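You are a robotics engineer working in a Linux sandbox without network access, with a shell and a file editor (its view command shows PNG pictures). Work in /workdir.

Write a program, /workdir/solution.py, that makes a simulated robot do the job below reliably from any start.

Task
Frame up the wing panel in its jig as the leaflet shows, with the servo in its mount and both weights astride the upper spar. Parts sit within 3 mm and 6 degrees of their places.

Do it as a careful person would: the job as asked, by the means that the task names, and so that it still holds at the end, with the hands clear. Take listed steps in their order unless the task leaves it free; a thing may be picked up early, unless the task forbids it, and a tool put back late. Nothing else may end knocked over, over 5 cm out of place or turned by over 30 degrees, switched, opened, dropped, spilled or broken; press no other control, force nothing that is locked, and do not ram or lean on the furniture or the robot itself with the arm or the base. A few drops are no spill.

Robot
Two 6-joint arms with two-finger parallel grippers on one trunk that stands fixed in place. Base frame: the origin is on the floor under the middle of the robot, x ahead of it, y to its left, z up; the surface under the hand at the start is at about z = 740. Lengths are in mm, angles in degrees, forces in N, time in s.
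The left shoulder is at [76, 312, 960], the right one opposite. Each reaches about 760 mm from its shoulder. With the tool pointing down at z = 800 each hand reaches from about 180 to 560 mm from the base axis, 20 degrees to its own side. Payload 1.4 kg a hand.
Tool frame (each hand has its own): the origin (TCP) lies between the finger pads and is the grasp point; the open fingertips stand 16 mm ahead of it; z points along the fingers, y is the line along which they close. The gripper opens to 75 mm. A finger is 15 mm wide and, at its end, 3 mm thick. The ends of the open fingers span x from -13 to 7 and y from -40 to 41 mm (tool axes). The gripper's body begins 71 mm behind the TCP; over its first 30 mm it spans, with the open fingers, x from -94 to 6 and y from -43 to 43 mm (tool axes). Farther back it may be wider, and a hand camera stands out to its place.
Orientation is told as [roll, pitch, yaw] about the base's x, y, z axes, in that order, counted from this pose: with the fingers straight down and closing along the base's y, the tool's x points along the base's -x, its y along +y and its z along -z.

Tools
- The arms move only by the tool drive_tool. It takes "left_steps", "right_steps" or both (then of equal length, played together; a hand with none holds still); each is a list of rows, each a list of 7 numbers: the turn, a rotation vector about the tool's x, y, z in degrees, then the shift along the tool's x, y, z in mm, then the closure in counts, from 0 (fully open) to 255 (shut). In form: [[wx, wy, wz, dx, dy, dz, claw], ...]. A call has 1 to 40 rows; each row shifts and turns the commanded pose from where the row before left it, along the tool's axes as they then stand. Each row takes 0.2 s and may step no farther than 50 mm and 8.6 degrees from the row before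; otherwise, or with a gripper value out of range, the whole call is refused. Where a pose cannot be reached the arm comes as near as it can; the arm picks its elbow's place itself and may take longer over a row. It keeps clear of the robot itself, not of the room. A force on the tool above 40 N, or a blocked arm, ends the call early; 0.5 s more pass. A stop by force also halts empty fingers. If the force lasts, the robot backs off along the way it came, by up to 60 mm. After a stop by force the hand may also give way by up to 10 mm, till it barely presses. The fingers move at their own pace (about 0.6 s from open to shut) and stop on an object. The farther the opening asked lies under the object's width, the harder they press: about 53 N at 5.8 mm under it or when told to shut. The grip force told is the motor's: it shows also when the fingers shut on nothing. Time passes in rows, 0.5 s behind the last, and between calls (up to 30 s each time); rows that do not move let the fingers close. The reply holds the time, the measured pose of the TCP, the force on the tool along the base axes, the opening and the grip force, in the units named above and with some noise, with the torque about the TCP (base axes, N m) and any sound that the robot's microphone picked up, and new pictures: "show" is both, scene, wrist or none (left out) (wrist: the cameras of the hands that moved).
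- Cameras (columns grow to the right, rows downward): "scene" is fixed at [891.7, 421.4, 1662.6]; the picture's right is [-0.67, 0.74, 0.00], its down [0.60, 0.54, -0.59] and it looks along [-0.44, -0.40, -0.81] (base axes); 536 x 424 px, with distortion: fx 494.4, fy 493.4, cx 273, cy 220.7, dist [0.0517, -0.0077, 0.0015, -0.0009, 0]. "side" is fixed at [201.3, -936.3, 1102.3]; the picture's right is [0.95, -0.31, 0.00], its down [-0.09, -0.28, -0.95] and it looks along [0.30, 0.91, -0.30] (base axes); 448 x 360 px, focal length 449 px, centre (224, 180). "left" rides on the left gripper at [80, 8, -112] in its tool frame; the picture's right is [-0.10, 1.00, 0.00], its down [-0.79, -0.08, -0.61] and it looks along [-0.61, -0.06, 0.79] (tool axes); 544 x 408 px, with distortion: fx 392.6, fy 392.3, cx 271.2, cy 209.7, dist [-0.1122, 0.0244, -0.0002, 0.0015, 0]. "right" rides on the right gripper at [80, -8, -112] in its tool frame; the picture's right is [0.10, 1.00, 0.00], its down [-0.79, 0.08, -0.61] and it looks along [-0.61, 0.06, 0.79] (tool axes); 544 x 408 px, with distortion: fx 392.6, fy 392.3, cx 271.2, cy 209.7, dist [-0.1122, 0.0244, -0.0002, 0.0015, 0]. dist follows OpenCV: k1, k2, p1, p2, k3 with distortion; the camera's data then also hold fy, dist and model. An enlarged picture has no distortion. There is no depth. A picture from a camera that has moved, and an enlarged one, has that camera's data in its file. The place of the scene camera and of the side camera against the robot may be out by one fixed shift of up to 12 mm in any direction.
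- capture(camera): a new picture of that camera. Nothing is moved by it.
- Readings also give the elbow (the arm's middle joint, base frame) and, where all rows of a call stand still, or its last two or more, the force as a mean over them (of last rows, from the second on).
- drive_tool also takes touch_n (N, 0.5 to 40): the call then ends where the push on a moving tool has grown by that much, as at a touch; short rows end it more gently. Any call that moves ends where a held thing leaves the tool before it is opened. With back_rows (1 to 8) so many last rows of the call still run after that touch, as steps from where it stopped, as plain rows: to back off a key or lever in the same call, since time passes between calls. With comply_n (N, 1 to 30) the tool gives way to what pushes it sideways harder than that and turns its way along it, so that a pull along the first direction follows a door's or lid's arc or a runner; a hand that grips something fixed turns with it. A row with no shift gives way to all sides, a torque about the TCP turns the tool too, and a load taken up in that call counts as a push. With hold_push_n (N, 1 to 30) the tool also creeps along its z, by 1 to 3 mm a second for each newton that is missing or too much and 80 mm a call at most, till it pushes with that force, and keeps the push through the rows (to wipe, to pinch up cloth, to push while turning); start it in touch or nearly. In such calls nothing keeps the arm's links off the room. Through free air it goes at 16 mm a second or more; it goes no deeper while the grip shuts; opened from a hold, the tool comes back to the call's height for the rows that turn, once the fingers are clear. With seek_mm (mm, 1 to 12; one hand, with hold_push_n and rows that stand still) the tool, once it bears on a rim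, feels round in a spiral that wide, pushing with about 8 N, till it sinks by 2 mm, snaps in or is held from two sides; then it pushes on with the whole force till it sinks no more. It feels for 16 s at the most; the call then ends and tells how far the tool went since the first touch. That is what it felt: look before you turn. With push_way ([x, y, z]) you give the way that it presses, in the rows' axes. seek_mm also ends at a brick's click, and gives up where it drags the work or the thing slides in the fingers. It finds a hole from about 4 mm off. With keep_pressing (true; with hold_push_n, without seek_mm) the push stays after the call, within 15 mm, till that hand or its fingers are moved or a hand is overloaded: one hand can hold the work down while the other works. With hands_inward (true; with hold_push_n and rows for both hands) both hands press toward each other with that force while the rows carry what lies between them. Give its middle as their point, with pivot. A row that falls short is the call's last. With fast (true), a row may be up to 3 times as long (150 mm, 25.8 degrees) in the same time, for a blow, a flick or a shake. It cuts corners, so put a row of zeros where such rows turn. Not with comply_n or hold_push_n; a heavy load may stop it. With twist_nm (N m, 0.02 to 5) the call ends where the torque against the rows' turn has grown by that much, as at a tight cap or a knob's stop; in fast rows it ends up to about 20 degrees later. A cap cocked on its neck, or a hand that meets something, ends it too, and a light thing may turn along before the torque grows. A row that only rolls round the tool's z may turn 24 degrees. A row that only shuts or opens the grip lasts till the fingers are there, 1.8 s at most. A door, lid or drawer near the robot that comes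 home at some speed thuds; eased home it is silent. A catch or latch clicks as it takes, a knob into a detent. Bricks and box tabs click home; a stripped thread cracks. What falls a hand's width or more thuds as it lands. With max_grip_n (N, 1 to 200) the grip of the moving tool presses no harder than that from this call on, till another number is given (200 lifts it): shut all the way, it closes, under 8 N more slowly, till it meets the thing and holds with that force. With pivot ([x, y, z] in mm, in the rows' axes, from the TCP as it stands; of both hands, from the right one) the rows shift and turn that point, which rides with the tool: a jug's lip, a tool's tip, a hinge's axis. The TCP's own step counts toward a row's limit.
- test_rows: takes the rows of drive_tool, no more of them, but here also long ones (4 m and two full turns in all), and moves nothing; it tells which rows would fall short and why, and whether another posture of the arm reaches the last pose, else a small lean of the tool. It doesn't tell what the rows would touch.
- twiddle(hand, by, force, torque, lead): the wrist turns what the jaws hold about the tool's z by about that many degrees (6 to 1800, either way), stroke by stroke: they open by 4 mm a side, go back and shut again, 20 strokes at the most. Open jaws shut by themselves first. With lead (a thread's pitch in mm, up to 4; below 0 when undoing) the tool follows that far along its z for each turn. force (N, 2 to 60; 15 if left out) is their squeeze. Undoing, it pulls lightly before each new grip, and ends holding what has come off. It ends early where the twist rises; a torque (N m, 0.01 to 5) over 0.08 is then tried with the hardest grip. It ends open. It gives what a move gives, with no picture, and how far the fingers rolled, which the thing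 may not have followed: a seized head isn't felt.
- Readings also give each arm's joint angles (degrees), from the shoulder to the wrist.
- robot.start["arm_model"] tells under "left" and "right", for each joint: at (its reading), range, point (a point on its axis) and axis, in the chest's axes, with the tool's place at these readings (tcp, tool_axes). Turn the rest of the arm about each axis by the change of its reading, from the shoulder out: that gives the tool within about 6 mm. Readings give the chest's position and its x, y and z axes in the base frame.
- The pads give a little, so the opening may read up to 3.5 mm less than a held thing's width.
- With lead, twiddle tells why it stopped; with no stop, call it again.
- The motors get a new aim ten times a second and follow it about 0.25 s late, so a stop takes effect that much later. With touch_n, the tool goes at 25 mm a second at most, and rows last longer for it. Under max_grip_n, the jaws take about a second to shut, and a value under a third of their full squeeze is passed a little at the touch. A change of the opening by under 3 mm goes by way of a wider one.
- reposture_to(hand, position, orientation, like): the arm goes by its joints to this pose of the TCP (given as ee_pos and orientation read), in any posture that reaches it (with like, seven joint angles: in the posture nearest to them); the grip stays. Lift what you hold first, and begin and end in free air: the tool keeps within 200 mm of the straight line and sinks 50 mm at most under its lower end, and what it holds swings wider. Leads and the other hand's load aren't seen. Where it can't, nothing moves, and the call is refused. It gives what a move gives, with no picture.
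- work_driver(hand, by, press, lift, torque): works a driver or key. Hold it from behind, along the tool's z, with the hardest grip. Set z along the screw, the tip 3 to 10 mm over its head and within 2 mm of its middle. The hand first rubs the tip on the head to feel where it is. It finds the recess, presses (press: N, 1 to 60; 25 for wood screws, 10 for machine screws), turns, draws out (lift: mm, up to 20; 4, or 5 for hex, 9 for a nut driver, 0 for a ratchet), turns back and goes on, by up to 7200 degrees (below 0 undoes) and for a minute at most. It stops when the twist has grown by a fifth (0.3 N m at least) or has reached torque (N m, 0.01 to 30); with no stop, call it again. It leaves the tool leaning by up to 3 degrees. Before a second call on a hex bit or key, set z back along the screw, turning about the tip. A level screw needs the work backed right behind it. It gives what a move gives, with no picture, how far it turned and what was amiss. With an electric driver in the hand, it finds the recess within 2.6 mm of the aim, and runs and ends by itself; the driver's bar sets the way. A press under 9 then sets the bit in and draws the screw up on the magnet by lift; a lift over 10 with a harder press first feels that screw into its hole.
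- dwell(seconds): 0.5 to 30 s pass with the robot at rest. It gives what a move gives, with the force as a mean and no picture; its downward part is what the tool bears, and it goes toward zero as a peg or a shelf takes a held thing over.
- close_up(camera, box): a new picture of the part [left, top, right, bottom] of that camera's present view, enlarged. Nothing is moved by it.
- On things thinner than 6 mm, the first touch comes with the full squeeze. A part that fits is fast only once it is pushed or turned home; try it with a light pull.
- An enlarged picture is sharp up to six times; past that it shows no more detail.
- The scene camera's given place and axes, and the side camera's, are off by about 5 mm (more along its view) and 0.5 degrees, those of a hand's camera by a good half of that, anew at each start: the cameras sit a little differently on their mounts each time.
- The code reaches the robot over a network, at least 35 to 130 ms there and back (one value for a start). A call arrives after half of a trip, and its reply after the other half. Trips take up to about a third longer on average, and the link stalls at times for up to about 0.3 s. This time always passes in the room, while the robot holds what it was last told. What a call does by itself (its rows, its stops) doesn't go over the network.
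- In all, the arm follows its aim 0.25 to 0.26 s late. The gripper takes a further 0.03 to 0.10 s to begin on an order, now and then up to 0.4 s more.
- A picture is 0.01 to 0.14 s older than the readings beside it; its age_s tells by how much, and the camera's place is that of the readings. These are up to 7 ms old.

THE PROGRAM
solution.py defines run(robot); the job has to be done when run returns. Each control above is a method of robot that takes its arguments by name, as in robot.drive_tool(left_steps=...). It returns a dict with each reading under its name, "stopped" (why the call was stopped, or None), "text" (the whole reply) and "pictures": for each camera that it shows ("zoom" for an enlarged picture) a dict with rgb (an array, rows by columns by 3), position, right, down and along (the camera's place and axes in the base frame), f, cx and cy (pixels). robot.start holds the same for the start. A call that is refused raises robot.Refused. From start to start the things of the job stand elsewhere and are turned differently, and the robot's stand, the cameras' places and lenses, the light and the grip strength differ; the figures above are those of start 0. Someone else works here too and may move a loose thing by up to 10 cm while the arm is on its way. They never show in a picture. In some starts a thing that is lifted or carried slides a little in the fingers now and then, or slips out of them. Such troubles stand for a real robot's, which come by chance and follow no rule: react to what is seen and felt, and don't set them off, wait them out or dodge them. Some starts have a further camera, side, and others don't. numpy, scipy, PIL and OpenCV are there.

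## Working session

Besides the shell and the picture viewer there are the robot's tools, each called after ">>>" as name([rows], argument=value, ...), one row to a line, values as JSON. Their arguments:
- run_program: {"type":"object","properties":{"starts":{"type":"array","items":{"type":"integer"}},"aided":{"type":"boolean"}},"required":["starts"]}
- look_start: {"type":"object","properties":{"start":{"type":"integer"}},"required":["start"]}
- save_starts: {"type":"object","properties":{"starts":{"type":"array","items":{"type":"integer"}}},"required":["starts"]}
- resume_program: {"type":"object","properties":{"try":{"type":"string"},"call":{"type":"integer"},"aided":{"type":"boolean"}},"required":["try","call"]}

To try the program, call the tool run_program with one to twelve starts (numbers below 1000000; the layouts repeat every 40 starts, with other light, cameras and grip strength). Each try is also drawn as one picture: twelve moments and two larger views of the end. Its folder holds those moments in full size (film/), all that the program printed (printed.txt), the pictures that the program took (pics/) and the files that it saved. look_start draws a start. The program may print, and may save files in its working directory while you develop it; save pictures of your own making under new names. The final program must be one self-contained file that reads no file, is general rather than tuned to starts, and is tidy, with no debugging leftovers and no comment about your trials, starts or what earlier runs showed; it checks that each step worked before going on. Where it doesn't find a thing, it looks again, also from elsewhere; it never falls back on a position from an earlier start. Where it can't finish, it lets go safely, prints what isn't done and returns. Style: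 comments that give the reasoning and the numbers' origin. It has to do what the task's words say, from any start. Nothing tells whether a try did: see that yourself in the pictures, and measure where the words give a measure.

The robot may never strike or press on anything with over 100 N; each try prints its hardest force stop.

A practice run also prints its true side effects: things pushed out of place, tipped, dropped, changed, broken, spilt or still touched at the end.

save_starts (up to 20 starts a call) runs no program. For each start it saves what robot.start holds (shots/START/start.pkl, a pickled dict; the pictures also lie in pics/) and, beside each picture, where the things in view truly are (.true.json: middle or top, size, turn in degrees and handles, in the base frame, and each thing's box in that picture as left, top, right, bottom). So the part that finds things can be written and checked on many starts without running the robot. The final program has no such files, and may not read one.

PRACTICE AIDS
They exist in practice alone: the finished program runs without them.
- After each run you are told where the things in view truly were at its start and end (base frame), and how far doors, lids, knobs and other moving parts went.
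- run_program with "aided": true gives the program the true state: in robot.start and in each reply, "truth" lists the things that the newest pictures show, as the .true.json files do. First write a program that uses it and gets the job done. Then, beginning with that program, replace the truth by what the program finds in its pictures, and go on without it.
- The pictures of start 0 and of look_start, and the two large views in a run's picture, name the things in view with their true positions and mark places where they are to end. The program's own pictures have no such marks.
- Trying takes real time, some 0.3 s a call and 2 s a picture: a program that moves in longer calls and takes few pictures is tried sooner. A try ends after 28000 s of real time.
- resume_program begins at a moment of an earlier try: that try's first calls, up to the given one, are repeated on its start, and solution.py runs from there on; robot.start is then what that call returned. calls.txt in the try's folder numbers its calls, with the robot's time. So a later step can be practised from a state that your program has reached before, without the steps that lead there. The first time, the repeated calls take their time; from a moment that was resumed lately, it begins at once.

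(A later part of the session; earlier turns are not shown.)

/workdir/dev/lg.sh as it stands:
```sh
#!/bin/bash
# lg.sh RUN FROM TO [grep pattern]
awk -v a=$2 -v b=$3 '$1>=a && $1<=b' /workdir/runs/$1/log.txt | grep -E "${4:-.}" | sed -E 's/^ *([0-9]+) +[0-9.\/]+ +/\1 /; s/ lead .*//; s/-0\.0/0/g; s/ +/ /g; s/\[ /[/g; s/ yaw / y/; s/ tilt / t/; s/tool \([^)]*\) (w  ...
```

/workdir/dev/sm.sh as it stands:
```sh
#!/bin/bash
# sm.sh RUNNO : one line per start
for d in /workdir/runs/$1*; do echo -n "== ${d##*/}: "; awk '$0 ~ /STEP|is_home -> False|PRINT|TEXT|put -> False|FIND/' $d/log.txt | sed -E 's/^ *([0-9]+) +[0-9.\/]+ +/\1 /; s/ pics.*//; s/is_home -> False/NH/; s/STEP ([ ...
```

>>> run_program(starts=[20,21,22,23,24,25,26,27,28,29,30,31])

```text
start 20: the program ran to its end; ended at 1283 s after 612 calls; force stops 0; side effects: none; picture: runs/033_start20/film.png
truly, at the start (base frame, mm): brown root rib middle [552.0, 197.0, 766.0], turned -90.0 degrees; brown root rib middle [552.0, 337.0, 766.0], turned -90.0 degrees; balsa rib middle [552.0, 365.0, 766.0], turned -90.0 degrees; balsa rib middle [552.0, 141.0, 766.0], turned -90.0 degrees; orange servo rib middle [552.0, 281.0, 766.0], turned -90.0 degrees; orange servo rib middle [552.0, 169.0, 766.0], turned -90.0 degrees; balsa rib middle [552.0, 253.0, 766.0], turned -90.0 degrees; balsa rib middle [552.0, 309.0, 766.0], turned -90.0 degrees; balsa rib middle [552.0, 225.0, 766.0], turned -90.0 degrees; spruce spar middle [482.0, -282.0, 768.0], turned 0.0 degrees; spruce spar middle [482.0, -356.0, 768.0], turned 0.0 degrees; carbon spar middle [482.0, -319.0, 767.0], turned 0.0 degrees; carbon spar middle [482.0, -393.0, 767.0], turned 0.0 degrees; leading edge strip middle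 [482.0, -430.0, 770.0], turned 0.0 degrees; trailing edge strip middle [482.0, -474.0, 768.0], turned 0.0 degrees; servo mount middle [367.0, 241.0, 757.0], turned 26.0 degrees
truly, at the end (base frame, mm): brown root rib middle [517.0, 92.0, 780.0], turned -90.0 degrees; brown root rib middle [517.0, 54.0, 780.0], turned -90.0 degrees; balsa rib middle [517.0, 16.0, 780.0], turned -90.0 degrees; balsa rib middle [517.0, -212.0, 780.0], turned -90.0 degrees; orange servo rib middle [517.0, -60.0, 780.0], turned -90.0 degrees; orange servo rib middle [517.0, -98.0, 780.0], turned -90.0 degrees; balsa rib middle [517.0, -136.0, 780.0], turned -90.0 degrees; balsa rib middle [517.0, -22.0, 780.0], turned -90.0 degrees; balsa rib middle [517.0, -174.0, 780.0], turned -90.0 degrees; spruce spar middle [492.0, -60.0, 770.0], turned 90.0 degrees; spruce spar middle [492.0, -60.0, 790.0], turned 90.0 degrees; carbon spar middle [462.0, -60.0, 786.0], turned 90.0 degrees; carbon spar middle [549.0, -60.0, 783.0], turned 90.0 degrees; leading edge strip middle [436.0, -60.0, 772.0], turned -90.0 degrees; trailing edge strip middle [606.0, -60.0, 770.0], turned -90.0 degrees; servo mount middle [521.0, -79.0, 781.0], turned -90.0 degrees
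[612] The panel is framed up.
calls 612 pics 278 t 1282 real 2579

start 21: the program ran to its end; ended at 1103 s after 548 calls; force stops 0; side effects: none; picture: runs/033_start21/film.png
truly, at the start (base frame, mm): brown root rib middle [452.0, 147.0, 766.0], turned -90.0 degrees; brown root rib middle [452.0, 287.0, 766.0], turned -90.0 degrees; balsa rib middle [452.0, 315.0, 766.0], turned -90.0 degrees; balsa rib middle [452.0, 91.0, 766.0], turned -90.0 degrees; orange servo rib middle [452.0, 231.0, 766.0], turned -90.0 degrees; orange servo rib middle [452.0, 119.0, 766.0], turned -90.0 degrees; balsa rib middle [452.0, 203.0, 766.0], turned -90.0 degrees; balsa rib middle [452.0, 259.0, 766.0], turned -90.0 degrees; balsa rib middle [452.0, 175.0, 766.0], turned -90.0 degrees; spruce spar middle [382.0, -332.0, 768.0], turned 0.0 degrees; spruce spar middle [382.0, -406.0, 768.0], turned 0.0 degrees; carbon spar middle [382.0, -369.0, 767.0], turned 0.0 degrees; carbon spar middle [382.0, -443.0, 767.0], turned 0.0 degrees; leading edge strip middle [382.0, -480.0, 770.0], turned 0.0 degrees; trailing edge strip middle [382.0, -524.0, 768.0], turned 0.0 degrees; servo mount middle [306.0, 125.0, 757.0], turned -47.0 degrees
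truly, at the end (base frame, mm): brown root rib middle [417.0, 42.0, 780.0], turned -90.0 degrees; brown root rib middle [417.0, 4.0, 780.0], turned -90.0 degrees; balsa rib middle [417.0, -34.0, 780.0], turned -90.0 degrees; balsa rib middle [416.0, -262.0, 780.0], turned -90.0 degrees; orange servo rib middle [416.0, -110.0, 780.0], turned -90.0 degrees; orange servo rib middle [416.0, -148.0, 780.0], turned -90.0 degrees; balsa rib middle [416.0, -186.0, 780.0], turned -90.0 degrees; balsa rib middle [416.0, -72.0, 780.0], turned -90.0 degrees; balsa rib middle [416.0, -224.0, 780.0], turned -90.0 degrees; spruce spar middle [392.0, -109.0, 770.0], turned 90.0 degrees; spruce spar middle [391.0, -110.0, 790.0], turned 90.0 degrees; carbon spar middle [362.0, -110.0, 786.0], turned 90.0 degrees; carbon spar middle [449.0, -110.0, 783.0], turned 90.0 degrees; leading edge strip middle [335.0, -109.0, 772.0], turned -90.0 degrees; trailing edge strip middle [506.0, -110.0, 770.0], turned -90.0 degrees; servo mount middle [421.0, -129.0, 781.0], turned -90.0 degrees
[548] The panel is framed up.
calls 548 pics 248 t 1102 real 2168

start 22: the program ran to its end; ended at 1441 s after 712 calls; force stops 0; side effects: none; picture: runs/033_start22/film.png
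truly, at the start (base frame, mm): brown root rib middle [552.0, 147.0, 766.0], turned -90.0 degrees; brown root rib middle [552.0, 287.0, 766.0], turned -90.0 degrees; balsa rib middle [552.0, 315.0, 766.0], turned -90.0 degrees; balsa rib middle [552.0, 91.0, 766.0], turned -90.0 degrees; orange servo rib middle [552.0, 231.0, 766.0], turned -90.0 degrees; orange servo rib middle [552.0, 119.0, 766.0], turned -90.0 degrees; balsa rib middle [552.0, 203.0, 766.0], turned -90.0 degrees; balsa rib middle [552.0, 259.0, 766.0], turned -90.0 degrees; balsa rib middle [552.0, 175.0, 766.0], turned -90.0 degrees; spruce spar middle [482.0, -332.0, 768.0], turned 0.0 degrees; spruce spar middle [482.0, -406.0, 768.0], turned 0.0 degrees; carbon spar middle [482.0, -369.0, 767.0], turned 0.0 degrees; carbon spar middle [482.0, -443.0, 767.0], turned 0.0 degrees; leading edge strip middle [482.0, -480.0, 770.0], turned 0.0 degrees; trailing edge strip middle [482.0, -524.0, 768.0], turned 0.0 degrees; servo mount middle [359.0, -213.0, 757.0], turned -3.0 degrees
truly, at the end (base frame, mm): brown root rib middle [517.0, 42.0, 780.0], turned -90.0 degrees; brown root rib middle [517.0, 4.0, 780.0], turned -90.0 degrees; balsa rib middle [517.0, -34.0, 780.0], turned -90.0 degrees; balsa rib middle [517.0, -262.0, 780.0], turned -90.0 degrees; orange servo rib middle [517.0, -109.0, 780.0], turned -90.0 degrees; orange servo rib middle [517.0, -148.0, 780.0], turned -90.0 degrees; balsa rib middle [517.0, -186.0, 780.0], turned -90.0 degrees; balsa rib middle [517.0, -72.0, 780.0], turned -90.0 degrees; balsa rib middle [517.0, -224.0, 780.0], turned -90.0 degrees; spruce spar middle [492.0, -110.0, 770.0], turned 90.0 degrees; spruce spar middle [492.0, -110.0, 790.0],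 turned 90.0 degrees; carbon spar middle [462.0, -110.0, 786.0], turned 90.0 degrees; carbon spar middle [549.0, -110.0, 783.0], turned 90.0 degrees; leading edge strip middle [435.0, -110.0, 772.0], turned -90.0 degrees; trailing edge strip middle [606.0, -109.0, 770.0], turned -90.0 degrees; servo mount middle [522.0, -129.0, 781.0], turned 90.0 degrees
[494] the left arm was held up
[613] the left arm was held up
[615] the left arm was held up
[655] the left arm was held up
[712] The panel is framed up.
calls 712 pics 297 t 1440 real 2851

start 23: the program ran to its end; ended at 1099 s after 524 calls; force stops 0; side effects: none; picture: runs/033_start23/film.png
truly, at the start (base frame, mm): brown root rib middle [452.0, 147.0, 766.0], turned -90.0 degrees; brown root rib middle [452.0, 287.0, 766.0], turned -90.0 degrees; balsa rib middle [452.0, 315.0, 766.0], turned -90.0 degrees; balsa rib middle [452.0, 91.0, 766.0], turned -90.0 degrees; orange servo rib middle [452.0, 231.0, 766.0], turned -90.0 degrees; orange servo rib middle [452.0, 119.0, 766.0], turned -90.0 degrees; balsa rib middle [452.0, 203.0, 766.0], turned -90.0 degrees; balsa rib middle [452.0, 259.0, 766.0], turned -90.0 degrees; balsa rib middle [452.0, 175.0, 766.0], turned -90.0 degrees; spruce spar middle [382.0, -332.0, 768.0], turned 0.0 degrees; spruce spar middle [382.0, -406.0, 768.0], turned 0.0 degrees; carbon spar middle [382.0, -369.0, 767.0], turned 0.0 degrees; carbon spar middle [382.0, -443.0, 767.0], turned 0.0 degrees; leading edge strip middle [382.0, -480.0, 770.0], turned 0.0 degrees; trailing edge strip middle [382.0, -524.0, 768.0], turned 0.0 degrees; servo mount middle [330.0, 144.0, 757.0], turned -79.0 degrees
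truly, at the end (base frame, mm): brown root rib middle [418.0, 42.0, 780.0], turned -90.0 degrees; brown root rib middle [418.0, 4.0, 780.0], turned -90.0 degrees; balsa rib middle [418.0, -34.0, 780.0], turned -90.0 degrees; balsa rib middle [418.0, -262.0, 780.0], turned -90.0 degrees; orange servo rib middle [418.0, -110.0, 780.0], turned -90.0 degrees; orange servo rib middle [418.0, -148.0, 780.0], turned -90.0 degrees; balsa rib middle [418.0, -186.0, 780.0], turned -90.0 degrees; balsa rib middle [418.0, -72.0, 780.0], turned -90.0 degrees; balsa rib middle [418.0, -224.0, 780.0], turned -90.0 degrees; spruce spar middle [392.0, -111.0, 770.0], turned 90.0 degrees; spruce spar middle [393.0, -111.0, 790.0], turned 90.0 degrees; carbon spar middle [363.0, -111.0, 786.0], turned 90.0 degrees; carbon spar middle [450.0, -110.0, 783.0], turned 90.0 degrees; leading edge strip middle [335.0, -110.0, 772.0], turned -90.0 degrees; trailing edge strip middle [506.0, -110.0, 770.0], turned -90.0 degrees; servo mount middle [423.0, -129.0, 781.0], turned -90.0 degrees
[374] the mount is not where it was
[524] The panel is framed up.
calls 524 pics 235 t 1097 real 2144

start 24: the program ran to its end; ended at 990 s after 475 calls; force stops 0; side effects: panel servo is still touched; picture: runs/033_start24/film.png
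truly, at the start (base frame, mm): brown root rib middle [552.0, 247.0, 766.0], turned -90.0 degrees; brown root rib middle [552.0, 387.0, 766.0], turned -90.0 degrees; balsa rib middle [552.0, 415.0, 766.0], turned -90.0 degrees; balsa rib middle [552.0, 191.0, 766.0], turned -90.0 degrees; orange servo rib middle [552.0, 331.0, 766.0], turned -90.0 degrees; orange servo rib middle [552.0, 219.0, 766.0], turned -90.0 degrees; balsa rib middle [552.0, 303.0, 766.0], turned -90.0 degrees; balsa rib middle [552.0, 359.0, 766.0], turned -90.0 degrees; balsa rib middle [552.0, 275.0, 766.0], turned -90.0 degrees; spruce spar middle [482.0, -232.0, 768.0], turned 0.0 degrees; spruce spar middle [482.0, -306.0, 768.0], turned 0.0 degrees; carbon spar middle [482.0, -269.0, 767.0], turned 0.0 degrees; carbon spar middle [482.0, -343.0, 767.0], turned 0.0 degrees; leading edge strip middle [482.0, -380.0, 770.0], turned 0.0 degrees; trailing edge strip middle [482.0, -424.0, 768.0], turned 0.0 degrees; servo mount middle [344.0, 319.0, 757.0], turned 109.0 degrees
truly, at the end (base frame, mm): brown root rib middle [518.0, 142.0, 780.0], turned -90.0 degrees; brown root rib middle [518.0, 104.0, 780.0], turned -90.0 degrees; balsa rib middle [518.0, 67.0, 780.0], turned -90.0 degrees; balsa rib middle [518.0, -162.0, 780.0], turned -90.0 degrees; orange servo rib middle [518.0, -10.0, 780.0], turned -90.0 degrees; orange servo rib middle [518.0, -48.0, 780.0], turned -90.0 degrees; balsa rib middle [518.0, -86.0, 780.0], turned -90.0 degrees; balsa rib middle [518.0, 29.0, 780.0], turned -90.0 degrees; balsa rib middle [518.0, -124.0, 780.0], turned -90.0 degrees; spruce spar middle [492.0, -11.0, 770.0], turned 90.0 degrees; spruce spar middle [493.0, -9.0, 790.0], turned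 90.0 degrees; carbon spar middle [463.0, -9.0, 786.0], turned 90.0 degrees; carbon spar middle [550.0, -9.0, 783.0], turned 90.0 degrees; leading edge strip middle [435.0, -9.0, 772.0], turned -90.0 degrees; trailing edge strip middle [606.0, -10.0, 770.0], turned -90.0 degrees; servo mount middle [523.0, -28.0, 781.0], turned 90.0 degrees
ot reach [-130.  -32.   97.]
[475] the right arm cannot reach [-130.  -32.   97.]
[475] the right arm cannot reach [-130.  -32.   97.]
[475] the right arm cannot reach [-130.  -32.   97.]
[475] the right arm cannot reach [-130.  -32.   97.]
[475] the right arm cannot reach [-130.  -32.   97.]
[475] the right arm cannot reach [-130.  -32.   97.]
[475] the right arm cannot reach [-130.  -32.   97.]
[475] the servo would not go in
[475] the right arm cannot reach [-130.  -32.   97.]
[475] the right arm cannot reach [-130.  -32.   97.]
[475] the right arm cannot reach [-130.  -32.   97.]
[475] the right arm cannot reach [-130.  -32.   97.]
[475] the right arm cannot reach [-130.  -32.   97.]
[475] the right arm cannot reach [-130.  -32.   97.]
[475] the right arm cannot reach [-130.  -32.   97.]
[475] the right arm cannot reach [-130.  -32.   97.]
[475] the right arm cannot reach [-130.  -32.   97.]
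[475] the right arm cannot reach [-130.  -32.   97.]
[475] the right arm cannot reach [-130.  -32.   97.]
[475] the right arm cannot reach [-130.  -32.   97.]
[475] the right arm cannot reach [-130.  -32.   97.]
[475] the right arm cannot reach [-130.  -32.   97.]
[475] the servo would not go in
[475] the right arm cannot reach [-130.  -32.   97.]
[475] the right arm cannot reach [-130.  -32.   97.]
[475] the right arm cannot reach [-130.  -32.   97.]
[475] the right arm cannot reach [-130.  -32.   97.]
[475] the right arm cannot reach [-130.  -32.   97.]
[475] the right arm cannot reach [-130.  -32.   97.]
[475] the right arm cannot reach [-130.  -32.   97.]
[475] the right arm cannot reach [-130.  -32.   97.]
[475] the right arm cannot reach [-130.  -32.   97.]
[475] the right arm cannot reach [-130.  -32.   97.]
[475] the right arm cannot reach [-130.  -32.   97.]
[475] the right arm cannot reach [-130.  -32.   97.]
[475] the right arm cannot reach [-130.  -32.   97.]
[475] the right arm cannot reach [-130.  -32.   97.]
[475] the servo would not go in
[475] the right arm cannot reach [-130.  -32.   97.]
[475] the right arm cannot reach [-130.  -32.   97.]
[475] the right arm cannot reach [-130.  -32.   97.]
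[475] the right arm cannot reach [-130.  -32.   97.]
[475] the right arm cannot reach [-130.  -32.   97.]
[475] the right arm cannot reach [-130.  -32.   97.]
[475] the right arm cannot reach [-130.  -32.   97.]
[475] the right arm cannot reach [-130.  -32.   97.]
[475] Not done: servo, weight by the root, weight by the tip
calls 475 pics 216 t 990 real 1957

start 25: the program ran to its end; ended at 75 s after 33 calls; force stops 0; side effects: none; picture: runs/033_start25/film.png
truly, at the start (base frame, mm): brown root rib middle [402.0, 147.0, 766.0], turned -90.0 degrees; brown root rib middle [402.0, 287.0, 766.0], turned -90.0 degrees; balsa rib middle [402.0, 315.0, 766.0], turned -90.0 degrees; balsa rib middle [402.0, 91.0, 766.0], turned -90.0 degrees; orange servo rib middle [402.0, 231.0, 766.0], turned -90.0 degrees; orange servo rib middle [402.0, 119.0, 766.0], turned -90.0 degrees; balsa rib middle [402.0, 203.0, 766.0], turned -90.0 degrees; balsa rib middle [402.0, 259.0, 766.0], turned -90.0 degrees; balsa rib middle [402.0, 175.0, 766.0], turned -90.0 degrees; spruce spar middle [332.0, -332.0, 768.0], turned 0.0 degrees; spruce spar middle [332.0, -406.0, 768.0], turned 0.0 degrees; carbon spar middle [332.0, -369.0, 767.0], turned 0.0 degrees; carbon spar middle [332.0, -443.0, 767.0], turned 0.0 degrees; leading edge strip middle [332.0, -480.0, 770.0], turned 0.0 degrees; trailing edge strip middle [332.0, -524.0, 768.0], turned 0.0 degrees; servo mount middle [173.0, 150.0, 757.0], turned -88.0 degrees
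truly, at the end (base frame, mm): brown root rib middle [402.0, 147.0, 766.0], turned -90.0 degrees; brown root rib middle [402.0, 287.0, 766.0], turned -90.0 degrees; balsa rib middle [402.0, 315.0, 766.0], turned -90.0 degrees; balsa rib middle [402.0, 91.0, 766.0], turned -90.0 degrees; orange servo rib middle [402.0, 231.0, 766.0], turned -90.0 degrees; orange servo rib middle [402.0, 119.0, 766.0], turned -90.0 degrees; balsa rib middle [402.0, 203.0, 766.0], turned -90.0 degrees; balsa rib middle [402.0, 259.0, 766.0], turned -90.0 degrees; balsa rib middle [402.0, 175.0, 766.0], turned -90.0 degrees; spruce spar middle [332.0, -332.0, 768.0], turned 0.0 degrees; spruce spar middle [332.0, -406.0, 768.0], turned 0.0 degrees; carbon spar middle [332.0, -369.0, 767.0], turned 0.0 degrees; carbon spar middle [332.0, -443.0, 767.0], turned 0.0 degrees; leading edge strip middle [332.0, -480.0, 770.0], turned 0.0 degrees; trailing edge strip middle [332.0, -524.0, 768.0], turned 0.0 degrees; servo mount middle [173.0, 150.0, 757.0], turned -88.0 degrees
[8] the right arm cannot reach [-150. -400.  170.]
[16] the right arm cannot reach [-150. -400.  170.]
[24] the right arm cannot reach [-150. -400.  170.]
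[32] the right arm cannot reach [-150. -400.  170.]
[33] the right arm cannot reach [-150. -400.  170.]
[33] the right arm cannot reach [-150. -400.  170.]
[33] the right arm cannot reach [-150. -400.  170.]
[33] Not done: lower spar, brown rib in slot 1, brown rib in slot 2, orange rib in slot 6, orange rib in slot 5, balsa rib in slot 9, balsa rib in slot 8, balsa rib in slot 7, balsa rib in slot 4, balsa rib in slot 3, leading edge, trailing edge, front carbon spar, rear carbon spar, upper spar, servo mount, servo, weight by the root, weight by the tip
calls 33 pics 16 t 75 real 130

start 26: the program ran to its end; ended at 265 s after 72 calls; force stops 0; side effects: none; picture: runs/033_start26/film.png
truly, at the start (base frame, mm): brown root rib middle [402.0, 147.0, 766.0], turned -90.0 degrees; brown root rib middle [402.0, 287.0, 766.0], turned -90.0 degrees; balsa rib middle [402.0, 315.0, 766.0], turned -90.0 degrees; balsa rib middle [402.0, 91.0, 766.0], turned -90.0 degrees; orange servo rib middle [402.0, 231.0, 766.0], turned -90.0 degrees; orange servo rib middle [402.0, 119.0, 766.0], turned -90.0 degrees; balsa rib middle [402.0, 203.0, 766.0], turned -90.0 degrees; balsa rib middle [402.0, 259.0, 766.0], turned -90.0 degrees; balsa rib middle [402.0, 175.0, 766.0], turned -90.0 degrees; spruce spar middle [332.0, -332.0, 768.0], turned 0.0 degrees; spruce spar middle [332.0, -406.0, 768.0], turned 0.0 degrees; carbon spar middle [332.0, -369.0, 767.0], turned 0.0 degrees; carbon spar middle [332.0, -443.0, 767.0], turned 0.0 degrees; leading edge strip middle [332.0, -480.0, 770.0], turned 0.0 degrees; trailing edge strip middle [332.0, -524.0, 768.0], turned 0.0 degrees; servo mount middle [176.0, -69.0, 757.0], turned -164.0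 degrees
truly, at the end (base frame, mm): brown root rib middle [402.0, 147.0, 766.0], turned -90.0 degrees; brown root rib middle [402.0, 287.0, 766.0], turned -90.0 degrees; balsa rib middle [402.0, 315.0, 766.0], turned -90.0 degrees; balsa rib middle [402.0, 91.0, 766.0], turned -90.0 degrees; orange servo rib middle [402.0, 231.0, 766.0], turned -90.0 degrees; orange servo rib middle [402.0, 119.0, 766.0], turned -90.0 degrees; balsa rib middle [402.0, 203.0, 766.0], turned -90.0 degrees; balsa rib middle [402.0, 259.0, 766.0], turned -90.0 degrees; balsa rib middle [402.0, 175.0, 766.0], turned -90.0 degrees; spruce spar middle [342.0, -111.0, 770.0], turned 90.0 degrees; spruce spar middle [332.0, -406.0, 768.0], turned 0.0 degrees; carbon spar middle [332.0, -369.0, 767.0], turned 0.0 degrees; carbon spar middle [332.0, -443.0, 767.0], turned 0.0 degrees; leading edge strip middle [332.0, -480.0, 770.0], turned 0.0 degrees; trailing edge strip middle [332.0, -524.0, 768.0], turned 0.0 degrees; servo mount middle [176.0, -69.0, 757.0], turned -164.0 degrees
[44] the right arm cannot reach [-150. -400.  170.]
[45] the right arm cannot reach [-150. -400.  170.]
[46] the right arm cannot reach [-150. -400.  170.]
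[47] the right arm cannot reach [-150. -400.  170.]
[48] the right arm cannot reach [-150. -400.  170.]
[49] the right arm cannot reach [-150. -400.  170.]
[50] the brown rib would not go in
[50] the right arm cannot reach [-150. -400.  170.]
[51] the right arm cannot reach [-150. -400.  170.]
[52] the right arm cannot reach [-150. -400.  170.]
[53] the right arm cannot reach [-150. -400.  170.]
[54] the right arm cannot reach [-150. -400.  170.]
[55] the right arm cannot reach [-150. -400.  170.]
[56] the right arm cannot reach [-150. -400.  170.]
[57] the brown rib would not go in
[57] the right arm cannot reach [-150. -400.  170.]
[58] the right arm cannot reach [-150. -400.  170.]
[59] the right arm cannot reach [-150. -400.  170.]
[60] the right arm cannot reach [-150. -400.  170.]
[61] the right arm cannot reach [-150. -400.  170.]
[62] the right arm cannot reach [-150. -400.  170.]
[63] the right arm cannot reach [-150. -400.  170.]
[64] the brown rib would not go in
[64] the right arm cannot reach [-150. -400.  170.]
[65] the right arm cannot reach [-150. -400.  170.]
[66] the right arm cannot reach [-150. -400.  170.]
[67] the right arm cannot reach [-150. -400.  170.]
[68] the right arm cannot reach [-150. -400.  170.]
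[69] the right arm cannot reach [-150. -400.  170.]
[70] the right arm cannot reach [-150. -400.  170.]
[71] the brown rib would not go in
[71] the right arm cannot reach [-150. -400.  170.]
[72] the right arm cannot reach [-150. -400.  170.]
[72] the right arm cannot reach [-150. -400.  170.]
[72] the right arm cannot reach [-150. -400.  170.]
[72] Not done: brown rib in slot 1, brown rib in slot 2, orange rib in slot 6, orange rib in slot 5, balsa rib in slot 9, balsa rib in slot 8, balsa rib in slot 7, balsa rib in slot 4, balsa rib in slot 3, leading edge, trailing edge, front carbon spar, rear carbon spar, upper spar, servo mount, servo, weight by the root, weight by the tip
calls 72 pics 20 t 265 real 538

start 27: the program ran to its end; ended at 1171 s after 550 calls; force stops 0; side effects: none; picture: runs/033_start27/film.png
truly, at the start (base frame, mm): brown root rib middle [502.0, 197.0, 766.0], turned -90.0 degrees; brown root rib middle [502.0, 337.0, 766.0], turned -90.0 degrees; balsa rib middle [502.0, 365.0, 766.0], turned -90.0 degrees; balsa rib middle [502.0, 141.0, 766.0], turned -90.0 degrees; orange servo rib middle [502.0, 281.0, 766.0], turned -90.0 degrees; orange servo rib middle [502.0, 169.0, 766.0], turned -90.0 degrees; balsa rib middle [502.0, 253.0, 766.0], turned -90.0 degrees; balsa rib middle [502.0, 309.0, 766.0], turned -90.0 degrees; balsa rib middle [502.0, 225.0, 766.0], turned -90.0 degrees; spruce spar middle [432.0, -282.0, 768.0], turned 0.0 degrees; spruce spar middle [432.0, -356.0, 768.0], turned 0.0 degrees; carbon spar middle [432.0, -319.0, 767.0], turned 0.0 degrees; carbon spar middle [432.0, -393.0, 767.0], turned 0.0 degrees; leading edge strip middle [452.0, -560.0, 746.0], turned -7.0 degrees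; trailing edge strip middle [432.0, -474.0, 768.0], turned 0.0 degrees; servo mount middle [259.0, 93.0, 754.0], turned 118.0 degrees
truly, at the end (base frame, mm): brown root rib middle [467.0, 92.0, 780.0], turned -90.0 degrees; brown root rib middle [467.0, 54.0, 780.0], turned -90.0 degrees; balsa rib middle [467.0, 16.0, 780.0], turned -90.0 degrees; balsa rib middle [466.0, -212.0, 780.0], turned -90.0 degrees; orange servo rib middle [466.0, -59.0, 780.0], turned -90.0 degrees; orange servo rib middle [466.0, -98.0, 780.0], turned -90.0 degrees; balsa rib middle [466.0, -136.0, 780.0], turned -90.0 degrees; balsa rib middle [467.0, -22.0, 780.0], turned -90.0 degrees; balsa rib middle [466.0, -174.0, 780.0], turned -90.0 degrees; spruce spar middle [442.0, -60.0, 770.0], turned 90.0 degrees; spruce spar middle [441.0, -59.0, 790.0], turned 90.0 degrees; carbon spar middle [411.0, -59.0, 786.0], turned 90.0 degrees; carbon spar middle [498.0, -59.0, 783.0], turned 90.0 degrees; leading edge strip middle [385.0, -59.0, 772.0], turned -90.0 degrees; trailing edge strip middle [556.0, -59.0, 770.0], turned -90.0 degrees; servo mount middle [471.0, -78.0, 781.0], turned 90.0 degrees
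[550] The panel is framed up.
calls 550 pics 251 t 1171 real 2268

start 28: the program ran to its end; ended at 1081 s after 534 calls; force stops 0; side effects: none; picture: runs/033_start28/film.png
truly, at the start (base frame, mm): brown root rib middle [502.0, 197.0, 766.0], turned -90.0 degrees; brown root rib middle [502.0, 337.0, 766.0], turned -90.0 degrees; balsa rib middle [502.0, 365.0, 766.0], turned -90.0 degrees; balsa rib middle [502.0, 141.0, 766.0], turned -90.0 degrees; orange servo rib middle [502.0, 281.0, 766.0], turned -90.0 degrees; orange servo rib middle [502.0, 169.0, 766.0], turned -90.0 degrees; balsa rib middle [502.0, 253.0, 766.0], turned -90.0 degrees; balsa rib middle [502.0, 309.0, 766.0], turned -90.0 degrees; balsa rib middle [502.0, 225.0, 766.0], turned -90.0 degrees; spruce spar middle [432.0, -282.0, 768.0], turned 0.0 degrees; spruce spar middle [432.0, -356.0, 768.0], turned 0.0 degrees; carbon spar middle [432.0, -319.0, 767.0], turned 0.0 degrees; carbon spar middle [432.0, -393.0, 767.0], turned 0.0 degrees; leading edge strip middle [432.0, -430.0, 770.0], turned 0.0 degrees; trailing edge strip middle [432.0, -474.0, 768.0], turned 0.0 degrees; servo mount middle [254.0, -152.0, 752.0], turned -82.0 degrees
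truly, at the end (base frame, mm): brown root rib middle [467.0, 92.0, 780.0], turned -90.0 degrees; brown root rib middle [467.0, 54.0, 780.0], turned -90.0 degrees; balsa rib middle [467.0, 16.0, 780.0], turned -90.0 degrees; balsa rib middle [467.0, -212.0, 780.0], turned -90.0 degrees; orange servo rib middle [466.0, -60.0, 780.0], turned -90.0 degrees; orange servo rib middle [466.0, -98.0, 780.0], turned -90.0 degrees; balsa rib middle [467.0, -136.0, 780.0], turned -90.0 degrees; balsa rib middle [467.0, -22.0, 780.0], turned -90.0 degrees; balsa rib middle [467.0, -174.0, 780.0], turned -90.0 degrees; spruce spar middle [442.0, -60.0, 770.0], turned 90.0 degrees; spruce spar middle [442.0, -59.0, 790.0], turned 90.0 degrees; carbon spar middle [412.0, -59.0, 786.0], turned 90.0 degrees; carbon spar middle [499.0, -59.0, 783.0], turned 90.0 degrees; leading edge strip middle [385.0, -59.0, 772.0], turned -90.0 degrees; trailing edge strip middle [556.0, -60.0, 770.0], turned -90.0 degrees; servo mount middle [471.0, -78.0, 781.0], turned -90.0 degrees
[342] the fingers did not close on the spruce spar
[466] the weight is not where it was
[534] The panel is framed up.
calls 534 pics 242 t 1080 real 2265

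start 29: the program ran to its end; ended at 1594 s after 731 calls; force stops 0; side effects: none; picture: runs/033_start29/film.png
truly, at the start (base frame, mm): brown root rib middle [452.0, 197.0, 766.0], turned -90.0 degrees; brown root rib middle [452.0, 337.0, 766.0], turned -90.0 degrees; balsa rib middle [452.0, 365.0, 766.0], turned -90.0 degrees; balsa rib middle [452.0, 141.0, 766.0], turned -90.0 degrees; orange servo rib middle [452.0, 281.0, 766.0], turned -90.0 degrees; orange servo rib middle [452.0, 169.0, 766.0], turned -90.0 degrees; balsa rib middle [452.0, 253.0, 766.0], turned -90.0 degrees; balsa rib middle [452.0, 309.0, 766.0], turned -90.0 degrees; balsa rib middle [452.0, 225.0, 766.0], turned -90.0 degrees; spruce spar middle [382.0, -282.0, 768.0], turned 0.0 degrees; spruce spar middle [382.0, -356.0, 768.0], turned 0.0 degrees; carbon spar middle [382.0, -319.0, 767.0], turned 0.0 degrees; carbon spar middle [382.0, -393.0, 767.0], turned 0.0 degrees; leading edge strip middle [382.0, -430.0, 770.0], turned 0.0 degrees; trailing edge strip middle [382.0, -474.0, 768.0], turned 0.0 degrees; servo mount middle [249.0, 79.0, 757.0], turned -32.0 degrees
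truly, at the end (base frame, mm): brown root rib middle [416.0, 92.0, 780.0], turned -90.0 degrees; brown root rib middle [416.0, 54.0, 780.0], turned -90.0 degrees; balsa rib middle [416.0, 16.0, 780.0], turned -90.0 degrees; balsa rib middle [418.0, -212.0, 780.0], turned -90.0 degrees; orange servo rib middle [417.0, -60.0, 780.0], turned -90.0 degrees; orange servo rib middle [417.0, -98.0, 780.0], turned -90.0 degrees; balsa rib middle [417.0, -136.0, 780.0], turned -90.0 degrees; balsa rib middle [417.0, -22.0, 780.0], turned -90.0 degrees; balsa rib middle [418.0, -174.0, 780.0], turned -90.0 degrees; spruce spar middle [392.0, -60.0, 770.0], turned 90.0 degrees; spruce spar middle [392.0, -60.0, 790.0], turned 90.0 degrees; carbon spar middle [362.0, -60.0, 786.0], turned 90.0 degrees; carbon spar middle [449.0, -59.0, 783.0], turned 90.0 degrees; leading edge strip middle [335.0, -60.0, 772.0], turned -90.0 degrees; trailing edge strip middle [506.0, -60.0, 770.0], turned -90.0 degrees; servo mount middle [422.0, -79.0, 781.0], turned -90.0 degrees
[506] the left arm was held up
[540] the mount is not where it was
[729] the weight is out of place under other parts
[731] Not done: weight by the tip
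calls 731 pics 318 t 1594 real 2756

start 30: the program ran to its end; ended at 1031 s after 502 calls; force stops 0; side effects: none; picture: runs/033_start30/film.png
truly, at the start (base frame, mm): brown root rib middle [502.0, 247.0, 766.0], turned -90.0 degrees; brown root rib middle [502.0, 387.0, 766.0], turned -90.0 degrees; balsa rib middle [502.0, 415.0, 766.0], turned -90.0 degrees; balsa rib middle [502.0, 191.0, 766.0], turned -90.0 degrees; orange servo rib middle [502.0, 331.0, 766.0], turned -90.0 degrees; orange servo rib middle [502.0, 219.0, 766.0], turned -90.0 degrees; balsa rib middle [502.0, 303.0, 766.0], turned -90.0 degrees; balsa rib middle [502.0, 359.0, 766.0], turned -90.0 degrees; balsa rib middle [502.0, 275.0, 766.0], turned -90.0 degrees; spruce spar middle [432.0, -232.0, 768.0], turned 0.0 degrees; spruce spar middle [432.0, -306.0, 768.0], turned 0.0 degrees; carbon spar middle [432.0, -269.0, 767.0], turned 0.0 degrees; carbon spar middle [432.0, -343.0, 767.0], turned 0.0 degrees; leading edge strip middle [432.0, -380.0, 770.0], turned 0.0 degrees; trailing edge strip middle [432.0, -424.0, 768.0], turned 0.0 degrees; servo mount middle [273.0, 245.0, 757.0], turned 51.0 degrees
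truly, at the end (base frame, mm): brown root rib middle [467.0, 142.0, 780.0], turned -90.0 degrees; brown root rib middle [467.0, 104.0, 780.0], turned -90.0 degrees; balsa rib middle [467.0, 66.0, 780.0], turned -90.0 degrees; balsa rib middle [467.0, -162.0, 780.0], turned -90.0 degrees; orange servo rib middle [467.0, -9.0, 780.0], turned -90.0 degrees; orange servo rib middle [467.0, -48.0, 780.0], turned -90.0 degrees; balsa rib middle [467.0, -86.0, 780.0], turned -90.0 degrees; balsa rib middle [467.0, 28.0, 780.0], turned -90.0 degrees; balsa rib middle [467.0, -124.0, 780.0], turned -90.0 degrees; spruce spar middle [442.0, -10.0, 770.0], turned 90.0 degrees; spruce spar middle [442.0, -9.0, 790.0], turned 90.0 degrees; carbon spar middle [412.0, -9.0, 786.0], turned 90.0 degrees; carbon spar middle [499.0, -9.0, 783.0], turned 90.0 degrees; leading edge strip middle [385.0, -9.0, 772.0], turned -90.0 degrees; trailing edge strip middle [556.0, -9.0, 770.0], turned -90.0 degrees; servo mount middle [472.0, -28.0, 781.0], turned -90.0 degrees
[502] The panel is framed up.
calls 502 pics 225 t 1030 real 2062

start 31: the program ran to its end; ended at 1058 s after 501 calls; force stops 0; side effects: none; picture: runs/033_start31/film.png
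truly, at the start (base frame, mm): brown root rib middle [502.0, 297.0, 766.0], turned -90.0 degrees; brown root rib middle [502.0, 437.0, 766.0], turned -90.0 degrees; balsa rib middle [502.0, 465.0, 766.0], turned -90.0 degrees; balsa rib middle [502.0, 241.0, 766.0], turned -90.0 degrees; orange servo rib middle [502.0, 381.0, 766.0], turned -90.0 degrees; orange servo rib middle [502.0, 269.0, 766.0], turned -90.0 degrees; balsa rib middle [502.0, 353.0, 766.0], turned -90.0 degrees; balsa rib middle [502.0, 409.0, 766.0], turned -90.0 degrees; balsa rib middle [502.0, 325.0, 766.0], turned -90.0 degrees; spruce spar middle [432.0, -182.0, 768.0], turned 0.0 degrees; spruce spar middle [432.0, -256.0, 768.0], turned 0.0 degrees; carbon spar middle [432.0, -219.0, 767.0], turned 0.0 degrees; carbon spar middle [432.0, -293.0, 767.0], turned 0.0 degrees; leading edge strip middle [497.0, -495.0, 746.0], turned -160.0 degrees; trailing edge strip middle [432.0, -374.0, 768.0], turned 0.0 degrees; servo mount middle [302.0, -47.0, 757.0], turned 131.0 degrees
truly, at the end (base frame, mm): brown root rib middle [467.0, 192.0, 780.0], turned -90.0 degrees; brown root rib middle [467.0, 154.0, 780.0], turned -90.0 degrees; balsa rib middle [467.0, 116.0, 780.0], turned -90.0 degrees; balsa rib middle [467.0, -112.0, 780.0], turned -90.0 degrees; orange servo rib middle [466.0, 40.0, 780.0], turned -90.0 degrees; orange servo rib middle [466.0, 2.0, 780.0], turned -90.0 degrees; balsa rib middle [467.0, -36.0, 780.0], turned -90.0 degrees; balsa rib middle [467.0, 78.0, 780.0], turned -90.0 degrees; balsa rib middle [467.0, -74.0, 780.0], turned -90.0 degrees; spruce spar middle [442.0, 40.0, 770.0], turned 90.0 degrees; spruce spar middle [442.0, 39.0, 790.0], turned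 90.0 degrees; carbon spar middle [412.0, 39.0, 786.0], turned 90.0 degrees; carbon spar middle [499.0, 39.0, 783.0], turned 90.0 degrees; leading edge strip middle [385.0, 40.0, 772.0], turned -90.0 degrees; trailing edge strip middle [556.0, 40.0, 770.0], turned -90.0 degrees; servo mount middle [471.0, 21.0, 781.0], turned 90.0 degrees
[501] The panel is framed up.
calls 501 pics 233 t 1058 real 2030
```

```bash
cd /workdir; bash dev/sm.sh 033 | sed -E 's/([0-9]+ the right arm cannot reach[^;]*;)+/CANNOT*;/g' | cut -c1-700; bash dev/lg.sh 033_start24 425 476 | grep -v "cannot reach" | head -90
```

```text
== 033_start20: 21 S0;43 S1;61 S2;77 S3;93 S4;109 S5;147 S6;185 S7;205 S8;221 S9;234 NH;240 S10;265 S11;307 S12;349 S13;372 S14;390 S15;390 FIND;399 FIND;402 FIND;405 FIND;452 S16;509 NH;512 NH;519 NH;522 NH;528 NH;534 S17;556 S18;592 NH;595 NH;612 The panel is framed up.;
== 033_start21: 21 S0;43 S1;62 S2;78 S3;98 S4;115 NH;121 S5;138 NH;144 S6;181 S7;206 S8;222 S9;238 S10;261 S11;286 S12;327 S13;346 NH;354 S14;368 NH;374 S15;374 FIND;379 FIND;389 FIND;391 FIND;418 S16;441 S17;469 S18;495 NH;514 S18;548 The panel is framed up.;
== 033_start22: 21 S0;40 S1;59 S2;75 S3;96 NH;102 S4;122 S5;160 S6;199 S7;238 NH;244 S8;260 NH;266 S9;285 S10;308 S11;349 S12;371 S13;395 S14;413 S15;413 FIND;418 FIND;421 FIND;426 FIND;449 S16;491 TEXT ["left hand out of reach, approached as far as the arm can: row 8 (row 8: the arm;494 the left arm was held up;516 S17;556 NH;593 NH;596 NH;612 TEXT ["left hand out of reach, approached as far as the arm can: row 29 (row 29: the a;613 the left arm was held up;615 the left arm was held up;637 S18;655 the left arm was held up;712 The panel is framed up.;
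== 033_start23: 21 S0;43 S1;61 S2;77 S3;98 S4;117 S5;137 S6;174 S7;192 NH;198 S8;211 NH;217 S9;233 S10;251 NH;259 S11;285 S12;304 S13;326 S14;343 S15;343 FIND;348 FIND;359 FIND;362 FIND;374 the mount is not where it was;375 FIND;397 NH;400 NH;409 S16;435 S17;460 S18;524 The panel is framed up.;
== 033_start24: 21 S0;41 S1;117 S2;133 S3;149 S4;166 S5;200 S6;219 S7;237 S8;253 S9;269 S10;312 S11;352 S12;374 S13;397 S14;416 S15;416 FIND;425 FIND;427 FIND;430 FIND;470 S16;CANNOT*;475 the servo would not go in;CANNOT*;475 S16;CANNOT*;475 the servo would not go in;CANNOT*;475 S16;CANNOT*;475 the servo would not go in;CANNOT*;475 S16;CANNOT*;475 the servo would not go in;CANNOT*;475 NOT DONE;
== 033_start25: CANNOT*;33 NOT DONE;
== 033_start26: 22 S0;44 S1;CANNOT*;50 the brown rib would not go in;CANNOT*;51 S1;CANNOT*;57 the brown rib would not go in;CANNOT*;58 S1;CANNOT*;64 the brown rib would not go in;CANNOT*;65 S1;CANNOT*;71 the brown rib would not go in;CANNOT*;72 NOT DONE;
== 033_start27: 24 S0;47 S1;68 S2;86 S3;102 S4;120 S5;185 S6;204 S7;219 NH;225 S8;239 NH;245 S9;261 S10;261 FIND;309 S11;335 S12;355 S13;375 S14;393 S15;393 FIND;399 FIND;428 FIND;433 FIND;474 S16;497 S17;517 S18;550 The panel is framed up.;
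== 033_start28: 21 S0;41 S1;62 S2;78 S3;96 S4;112 S5;146 NH;152 S6;176 S7;193 S8;209 S9;225 S10;259 NH;267 S11;292 S12;314 S13;336 S14;342 the fingers did not close on the spruce spar;359 NH;362 NH;371 S15;371 FIND;377 FIND;379 FIND;381 FIND;422 S16;436 NH;439 NH;446 NH;449 NH;461 S17;466 the weight is not where it was;467 FIND;497 S18;534 The panel is framed up.;
== 033_start29: 21 S0;43 S1;61 S2;77 S3;95 S4;112 S5;147 S6;165 NH;171 S7;187 S8;203 S9;219 S10;255 S11;281 S12;300 S13;321 S14;338 S15;338 FIND;344 FIND;505 FIND;506 TEXT ["left hand out of reach, approached as far as the arm can: row 18 (row 18: the a;506 the left arm was held up;510 FIND;540 the mount is not where it was;541 FIND;565 NH;568 NH;577 S16;650 S17;680 S18;702 NH;705 NH;729 S18;729 the weight is out of place under other parts;731 NOT DONE;
== 033_start30: 21 S0;42 S1;62 S2;78 S3;97 S4;114 S5;127 NH;171 S6;193 S7;213 S8;231 S9;247 S10;288 S11;314 S12;336 S13;358 S14;373 NH;379 S15;379 FIND;386 FIND;388 FIND;391 FIND;415 S16;440 S17;465 S18;502 The panel is framed up.;
== 033_start31: 24 S0;45 S1;66 S2;82 S3;98 S4;114 S5;131 S6;147 S7;165 S8;182 S9;200 S10;200 FIND;229 NH;232 NH;243 S11;290 S12;309 S13;331 S14;348 S15;348 FIND;354 FIND;385 FIND;388 FIND;413 S16;431 NH;439 S17;463 S18;501 The panel is framed up.;
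425 look l 0.90 189 [0.3 0.5 0.3]
425 identify mount margin T 1 7 0.99 247 (-173.1 329.0 -13.9|-0.1 -0.2 19.0) 
425 find -> T
425 FIND
426 play l 22 tool (-153.0 -32.2 79.6|0.2 -9.9 -0.2) w 0.0 F [-1. 0.4 0.4] 
427 look l 0.87 236 [0.3 1.6 -1. ]
427 identify servo margin T 1 9 0.85 144 (-131.8 -34.0 -13.9|-0.2 0.1 167.1) 
427 find -> T
427 FIND
428 play l 19 tool (-121.2 371.8 81.7|0.1 -10.1 -0.1) w 0.0 F [-2.9 -1.7 -0.7] 
429 look l jig False 0.00 0 [0. 0. 0.]
430 look l 0.90 351 [1.1 -0.1 0.5]
430 identify weight margin T 1 9 0.96 167 (-108.0 363.4 -13.9|-0.1 -0.2 100.3) 
430 find -> T
430 FIND
431 play l 19 tool (-237.1 56.8 79.9|-0.2 -9.7 0.1) w 0.0 F [-0.2 1.6 0.6] 
432 look l jig False 0.00 0 [0. 0. 0.]
433 look l 0.95 185 [-1. 1.9 -0.6]
433 identify weight margin T 1 10 1.00 109 (-208.7 58.6 -18.5|0.2 -24.4 0.0) 
433 find -> T
433 PLAN mount left tip [-0. -0.3 6.1] from (-175.3 335.2 6.6|0.2 -20.1 -71.1) to (-150.0 -98.5 6.6|0.0 -20.0 -90.0) cost 2.1 final False open 48 48
433 PICK
435 play l 46 tool (-173.0 335.1 24.8|0.5 -20.3 -71.4) w 47.3 F [0.7 0.1 -0.5] 
436 look l 1.00 73 [-1.6 0.3 -0.5]
436 locate l mount T 0.87 89 [76|78] (-171.9 327.6 -13.9|0.3 -0.2 19.1) 
437 play l 8 tool (-173.6 333.3 7.1|0.0 -19.5 -70.7) w 47.3 F [-0.6 0.7 0.1] 
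438 look l jig False 0.98 47 [0. 0. 0.]
438 locate l mount T 0.78 78 [56|57] (-171.7 329.1 -13.1|-2.5 0.0 19.2) 
439 play l 6 tool (-175.6 336.7 6.2|-0.5 -22.5 -70.6) w 47.3 F [-1. 0. 0.3] 
440 look l jig False 1.00 49 [0. 0. 0.]
440 locate l mount T 0.84 81 [65|69] (-171.3 329.4 -13.4|-2.9 -0.1 19.3) 
441 play l 3 tool (-174.2 335.6 6.6|-0.4 -22.5 -70.6) w 31.2 F [-0.7 0.8 0. ] 
441 PUT
442 play l 38 w 31.1 F [-0.3 0.4 0. ] held (-149.7 -105.7 39.2|0.0 -0.1 0.1)
443 look l 0.74 260 [-0.4 4.1 0.4]
443 load own T 0.81 67 (-149.2 -104.2 39.1|3.0 -0.1 0.4) slid [-0.1 2.7 0.6 -1.9 -0.3 1. ] 
444 look r 0.78 255 [0.2 -0.2 -0.6]
444 load side T 0.93 92 [85|89] (-149.2 -103.8 38.1|3.4 -0.1 0.4) slid [0.4 0.8 0.8] 
444 LINE_UP
445 play l 24 w 31.1 F [-0.3 -0.6 0.2] held (-150.1 -106.6 -6.7|-0.2 0 -0.2)
446 look l 0.68 259 [-1. -0.6 -1.2]
446 load own T 0.99 81 (-149.8 -108.2 -8.1|-0.1 0.1 -0.6) slid [0.3 0. 0.8 0. -0.3 0. ] 
447 play l 8 w 31.3 F [-0.2 -0.6 0.8] held (-149.2 -104.4 -6.4|0.0 -0.1 0.2)
448 play l 12 w 31.3 F [2.1 -2.3 2.9] held (-151.3 -105.6 -14.3|0 0.3 -0.1)
448 LET_GO
449 play l 3 tool (-151.6 -96.9 5.2|-0.4 -22.7 -89.1) w 48.3 F [1.5 -2.7 -1.8] 
449 put -> T
450 play l 8 tool (-151.4 -96.9 34.5|-0.6 -22.5 -89.1) w 48.3 F [-0.2 0.3 -0.9] 
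450 CHECK
451 look r 0.79 273 [0.2 0. -0.1]
451 locate r mount T 0.98 131 [128|128] (-149.7 -103.1 -14.0|0 0.1 0.7) 
451 PLAN mount right tip [0. 0.3 6.1] from (-149.5 -109.6 6.6|0.1 -20.0 90.7) to (5.0 -25.5 30.6|0.0 -20.0 90.0) cost 5.3 final T open 48 37
451 PICK
452 play l 33 tool (-149.8 399.7 169.4|0.2 -40.0 -43.1) w 74.9 F [-1.4 -1.1 0.1] 
453 look l 0.89 682 [1.5 0.9 1.5]
454 play r 27 tool (-151.9 -113.0 22.3|0.6 -19.5 90.3) w 47.8 F [0.4 0.2 0.8] 
455 look r 0.76 93 [-0.9 -4.1 -1. ]
455 locate r mount T 0.96 100 [96|98] (-149.2 -103.1 -14.0|0 0.2 0.5) 
456 play r 9 tool (-148.9 -108.7 7.4|-0.1 -20.2 90.6) w 47.8 F [1. 0.5 0. ] 
457 look r 0.77 89 [-0.8 -1.9 -0.4]
457 locate r mount T 0.99 108 [107|103] (-149.2 -103.5 -14.0|-0.1 0.0 0.5) 
458 play r 3 tool (-149.4 -111.5 6.1|0.3 -19.9 90.2) w 31.2 F [-3.1 -0.2 -0.3] 
458 PUT
459 play r 38 w 31.2 F [7.7 2.8 0.1] held (5.1 -16.8 34.4|0.1 -0.1 -0.2)
459 miss 4.1 F 8.2
460 look r 0.88 189 [-1.2 -1.5 -1.7]
460 load own T 0.84 72 (3.0 -14.5 28.7|3.2 0.8 1.1) slid [-1. -3.7 -0.9 -1.9 0.2 3.9] 
461 look l 0.85 170 [0.1 0. -0.3]
461 load side T 0.88 57 [49|52] (3.0 -17.1 31.6|0.1 0.9 1.1) slid [3.1 1. -3.6] 
461 LINE_UP
462 play r 5 w 31.2 F [1.6 0.3 -0.1] held (6.8 -15.8 23.4|5.9 -5.6 -0.3)
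462 miss 4.3 F 1.6
463 look r 0.92 219 [-1.3 0.9 -0.2]
463 load own T 0.93 77 (6.3 -15.3 22.6|5.7 -6.1 -1.2) slid [-0. 0. -0.2 0. 0.1 0. ] 
464 play r 8 w 31.2 F [-5.1 -2.3 -0.3] held (8.7 -17.3 25.5|5.8 -6.1 -0.2)
465 play r 27 w 31.2 F [-1.6 -0.1 1.3] held (6.3 -16.8 11.0|0.6 -0.2 -0.1)
465 IS_HOME
466 look r 0.88 180 [-0.5 -0.7 -1. ]
466 load own T 0.80 66 (6.0 -18.2 9.6|0.1 0.1 -0.1) slid [-0.3 0.3 -0.2 0.6 0.1 0.1] 
467 look l 0.88 217 [-0.1 -0. -0. ]
467 load side T 0.74 53 [34|30] (6.0 -18.8 9.8|-0.6 0.1 -0.1) slid [0.7 0.4 -0.3] 
467 is_home -> T
467 LET_GO
468 play r 3 tool (5.6 -26.7 32.5|-0.1 -20.0 89.8) w 37.4 F [-1.7 -1.6 -0.1] 
468 put -> T
469 play r 8 tool (7.1 -26.2 64.7|-0.3 -20.1 89.8) w 37.4 F [-0.7 -0.9 -0.6] 
469 CHECK
470 look l 0.89 245 [0. 0. -0.1]
470 locate l mount T 0.81 78 [60|57] (5.7 -18.2 10.1|-0.4 0.7 -1.8) 
470 STEP 16 servo pics 214
```

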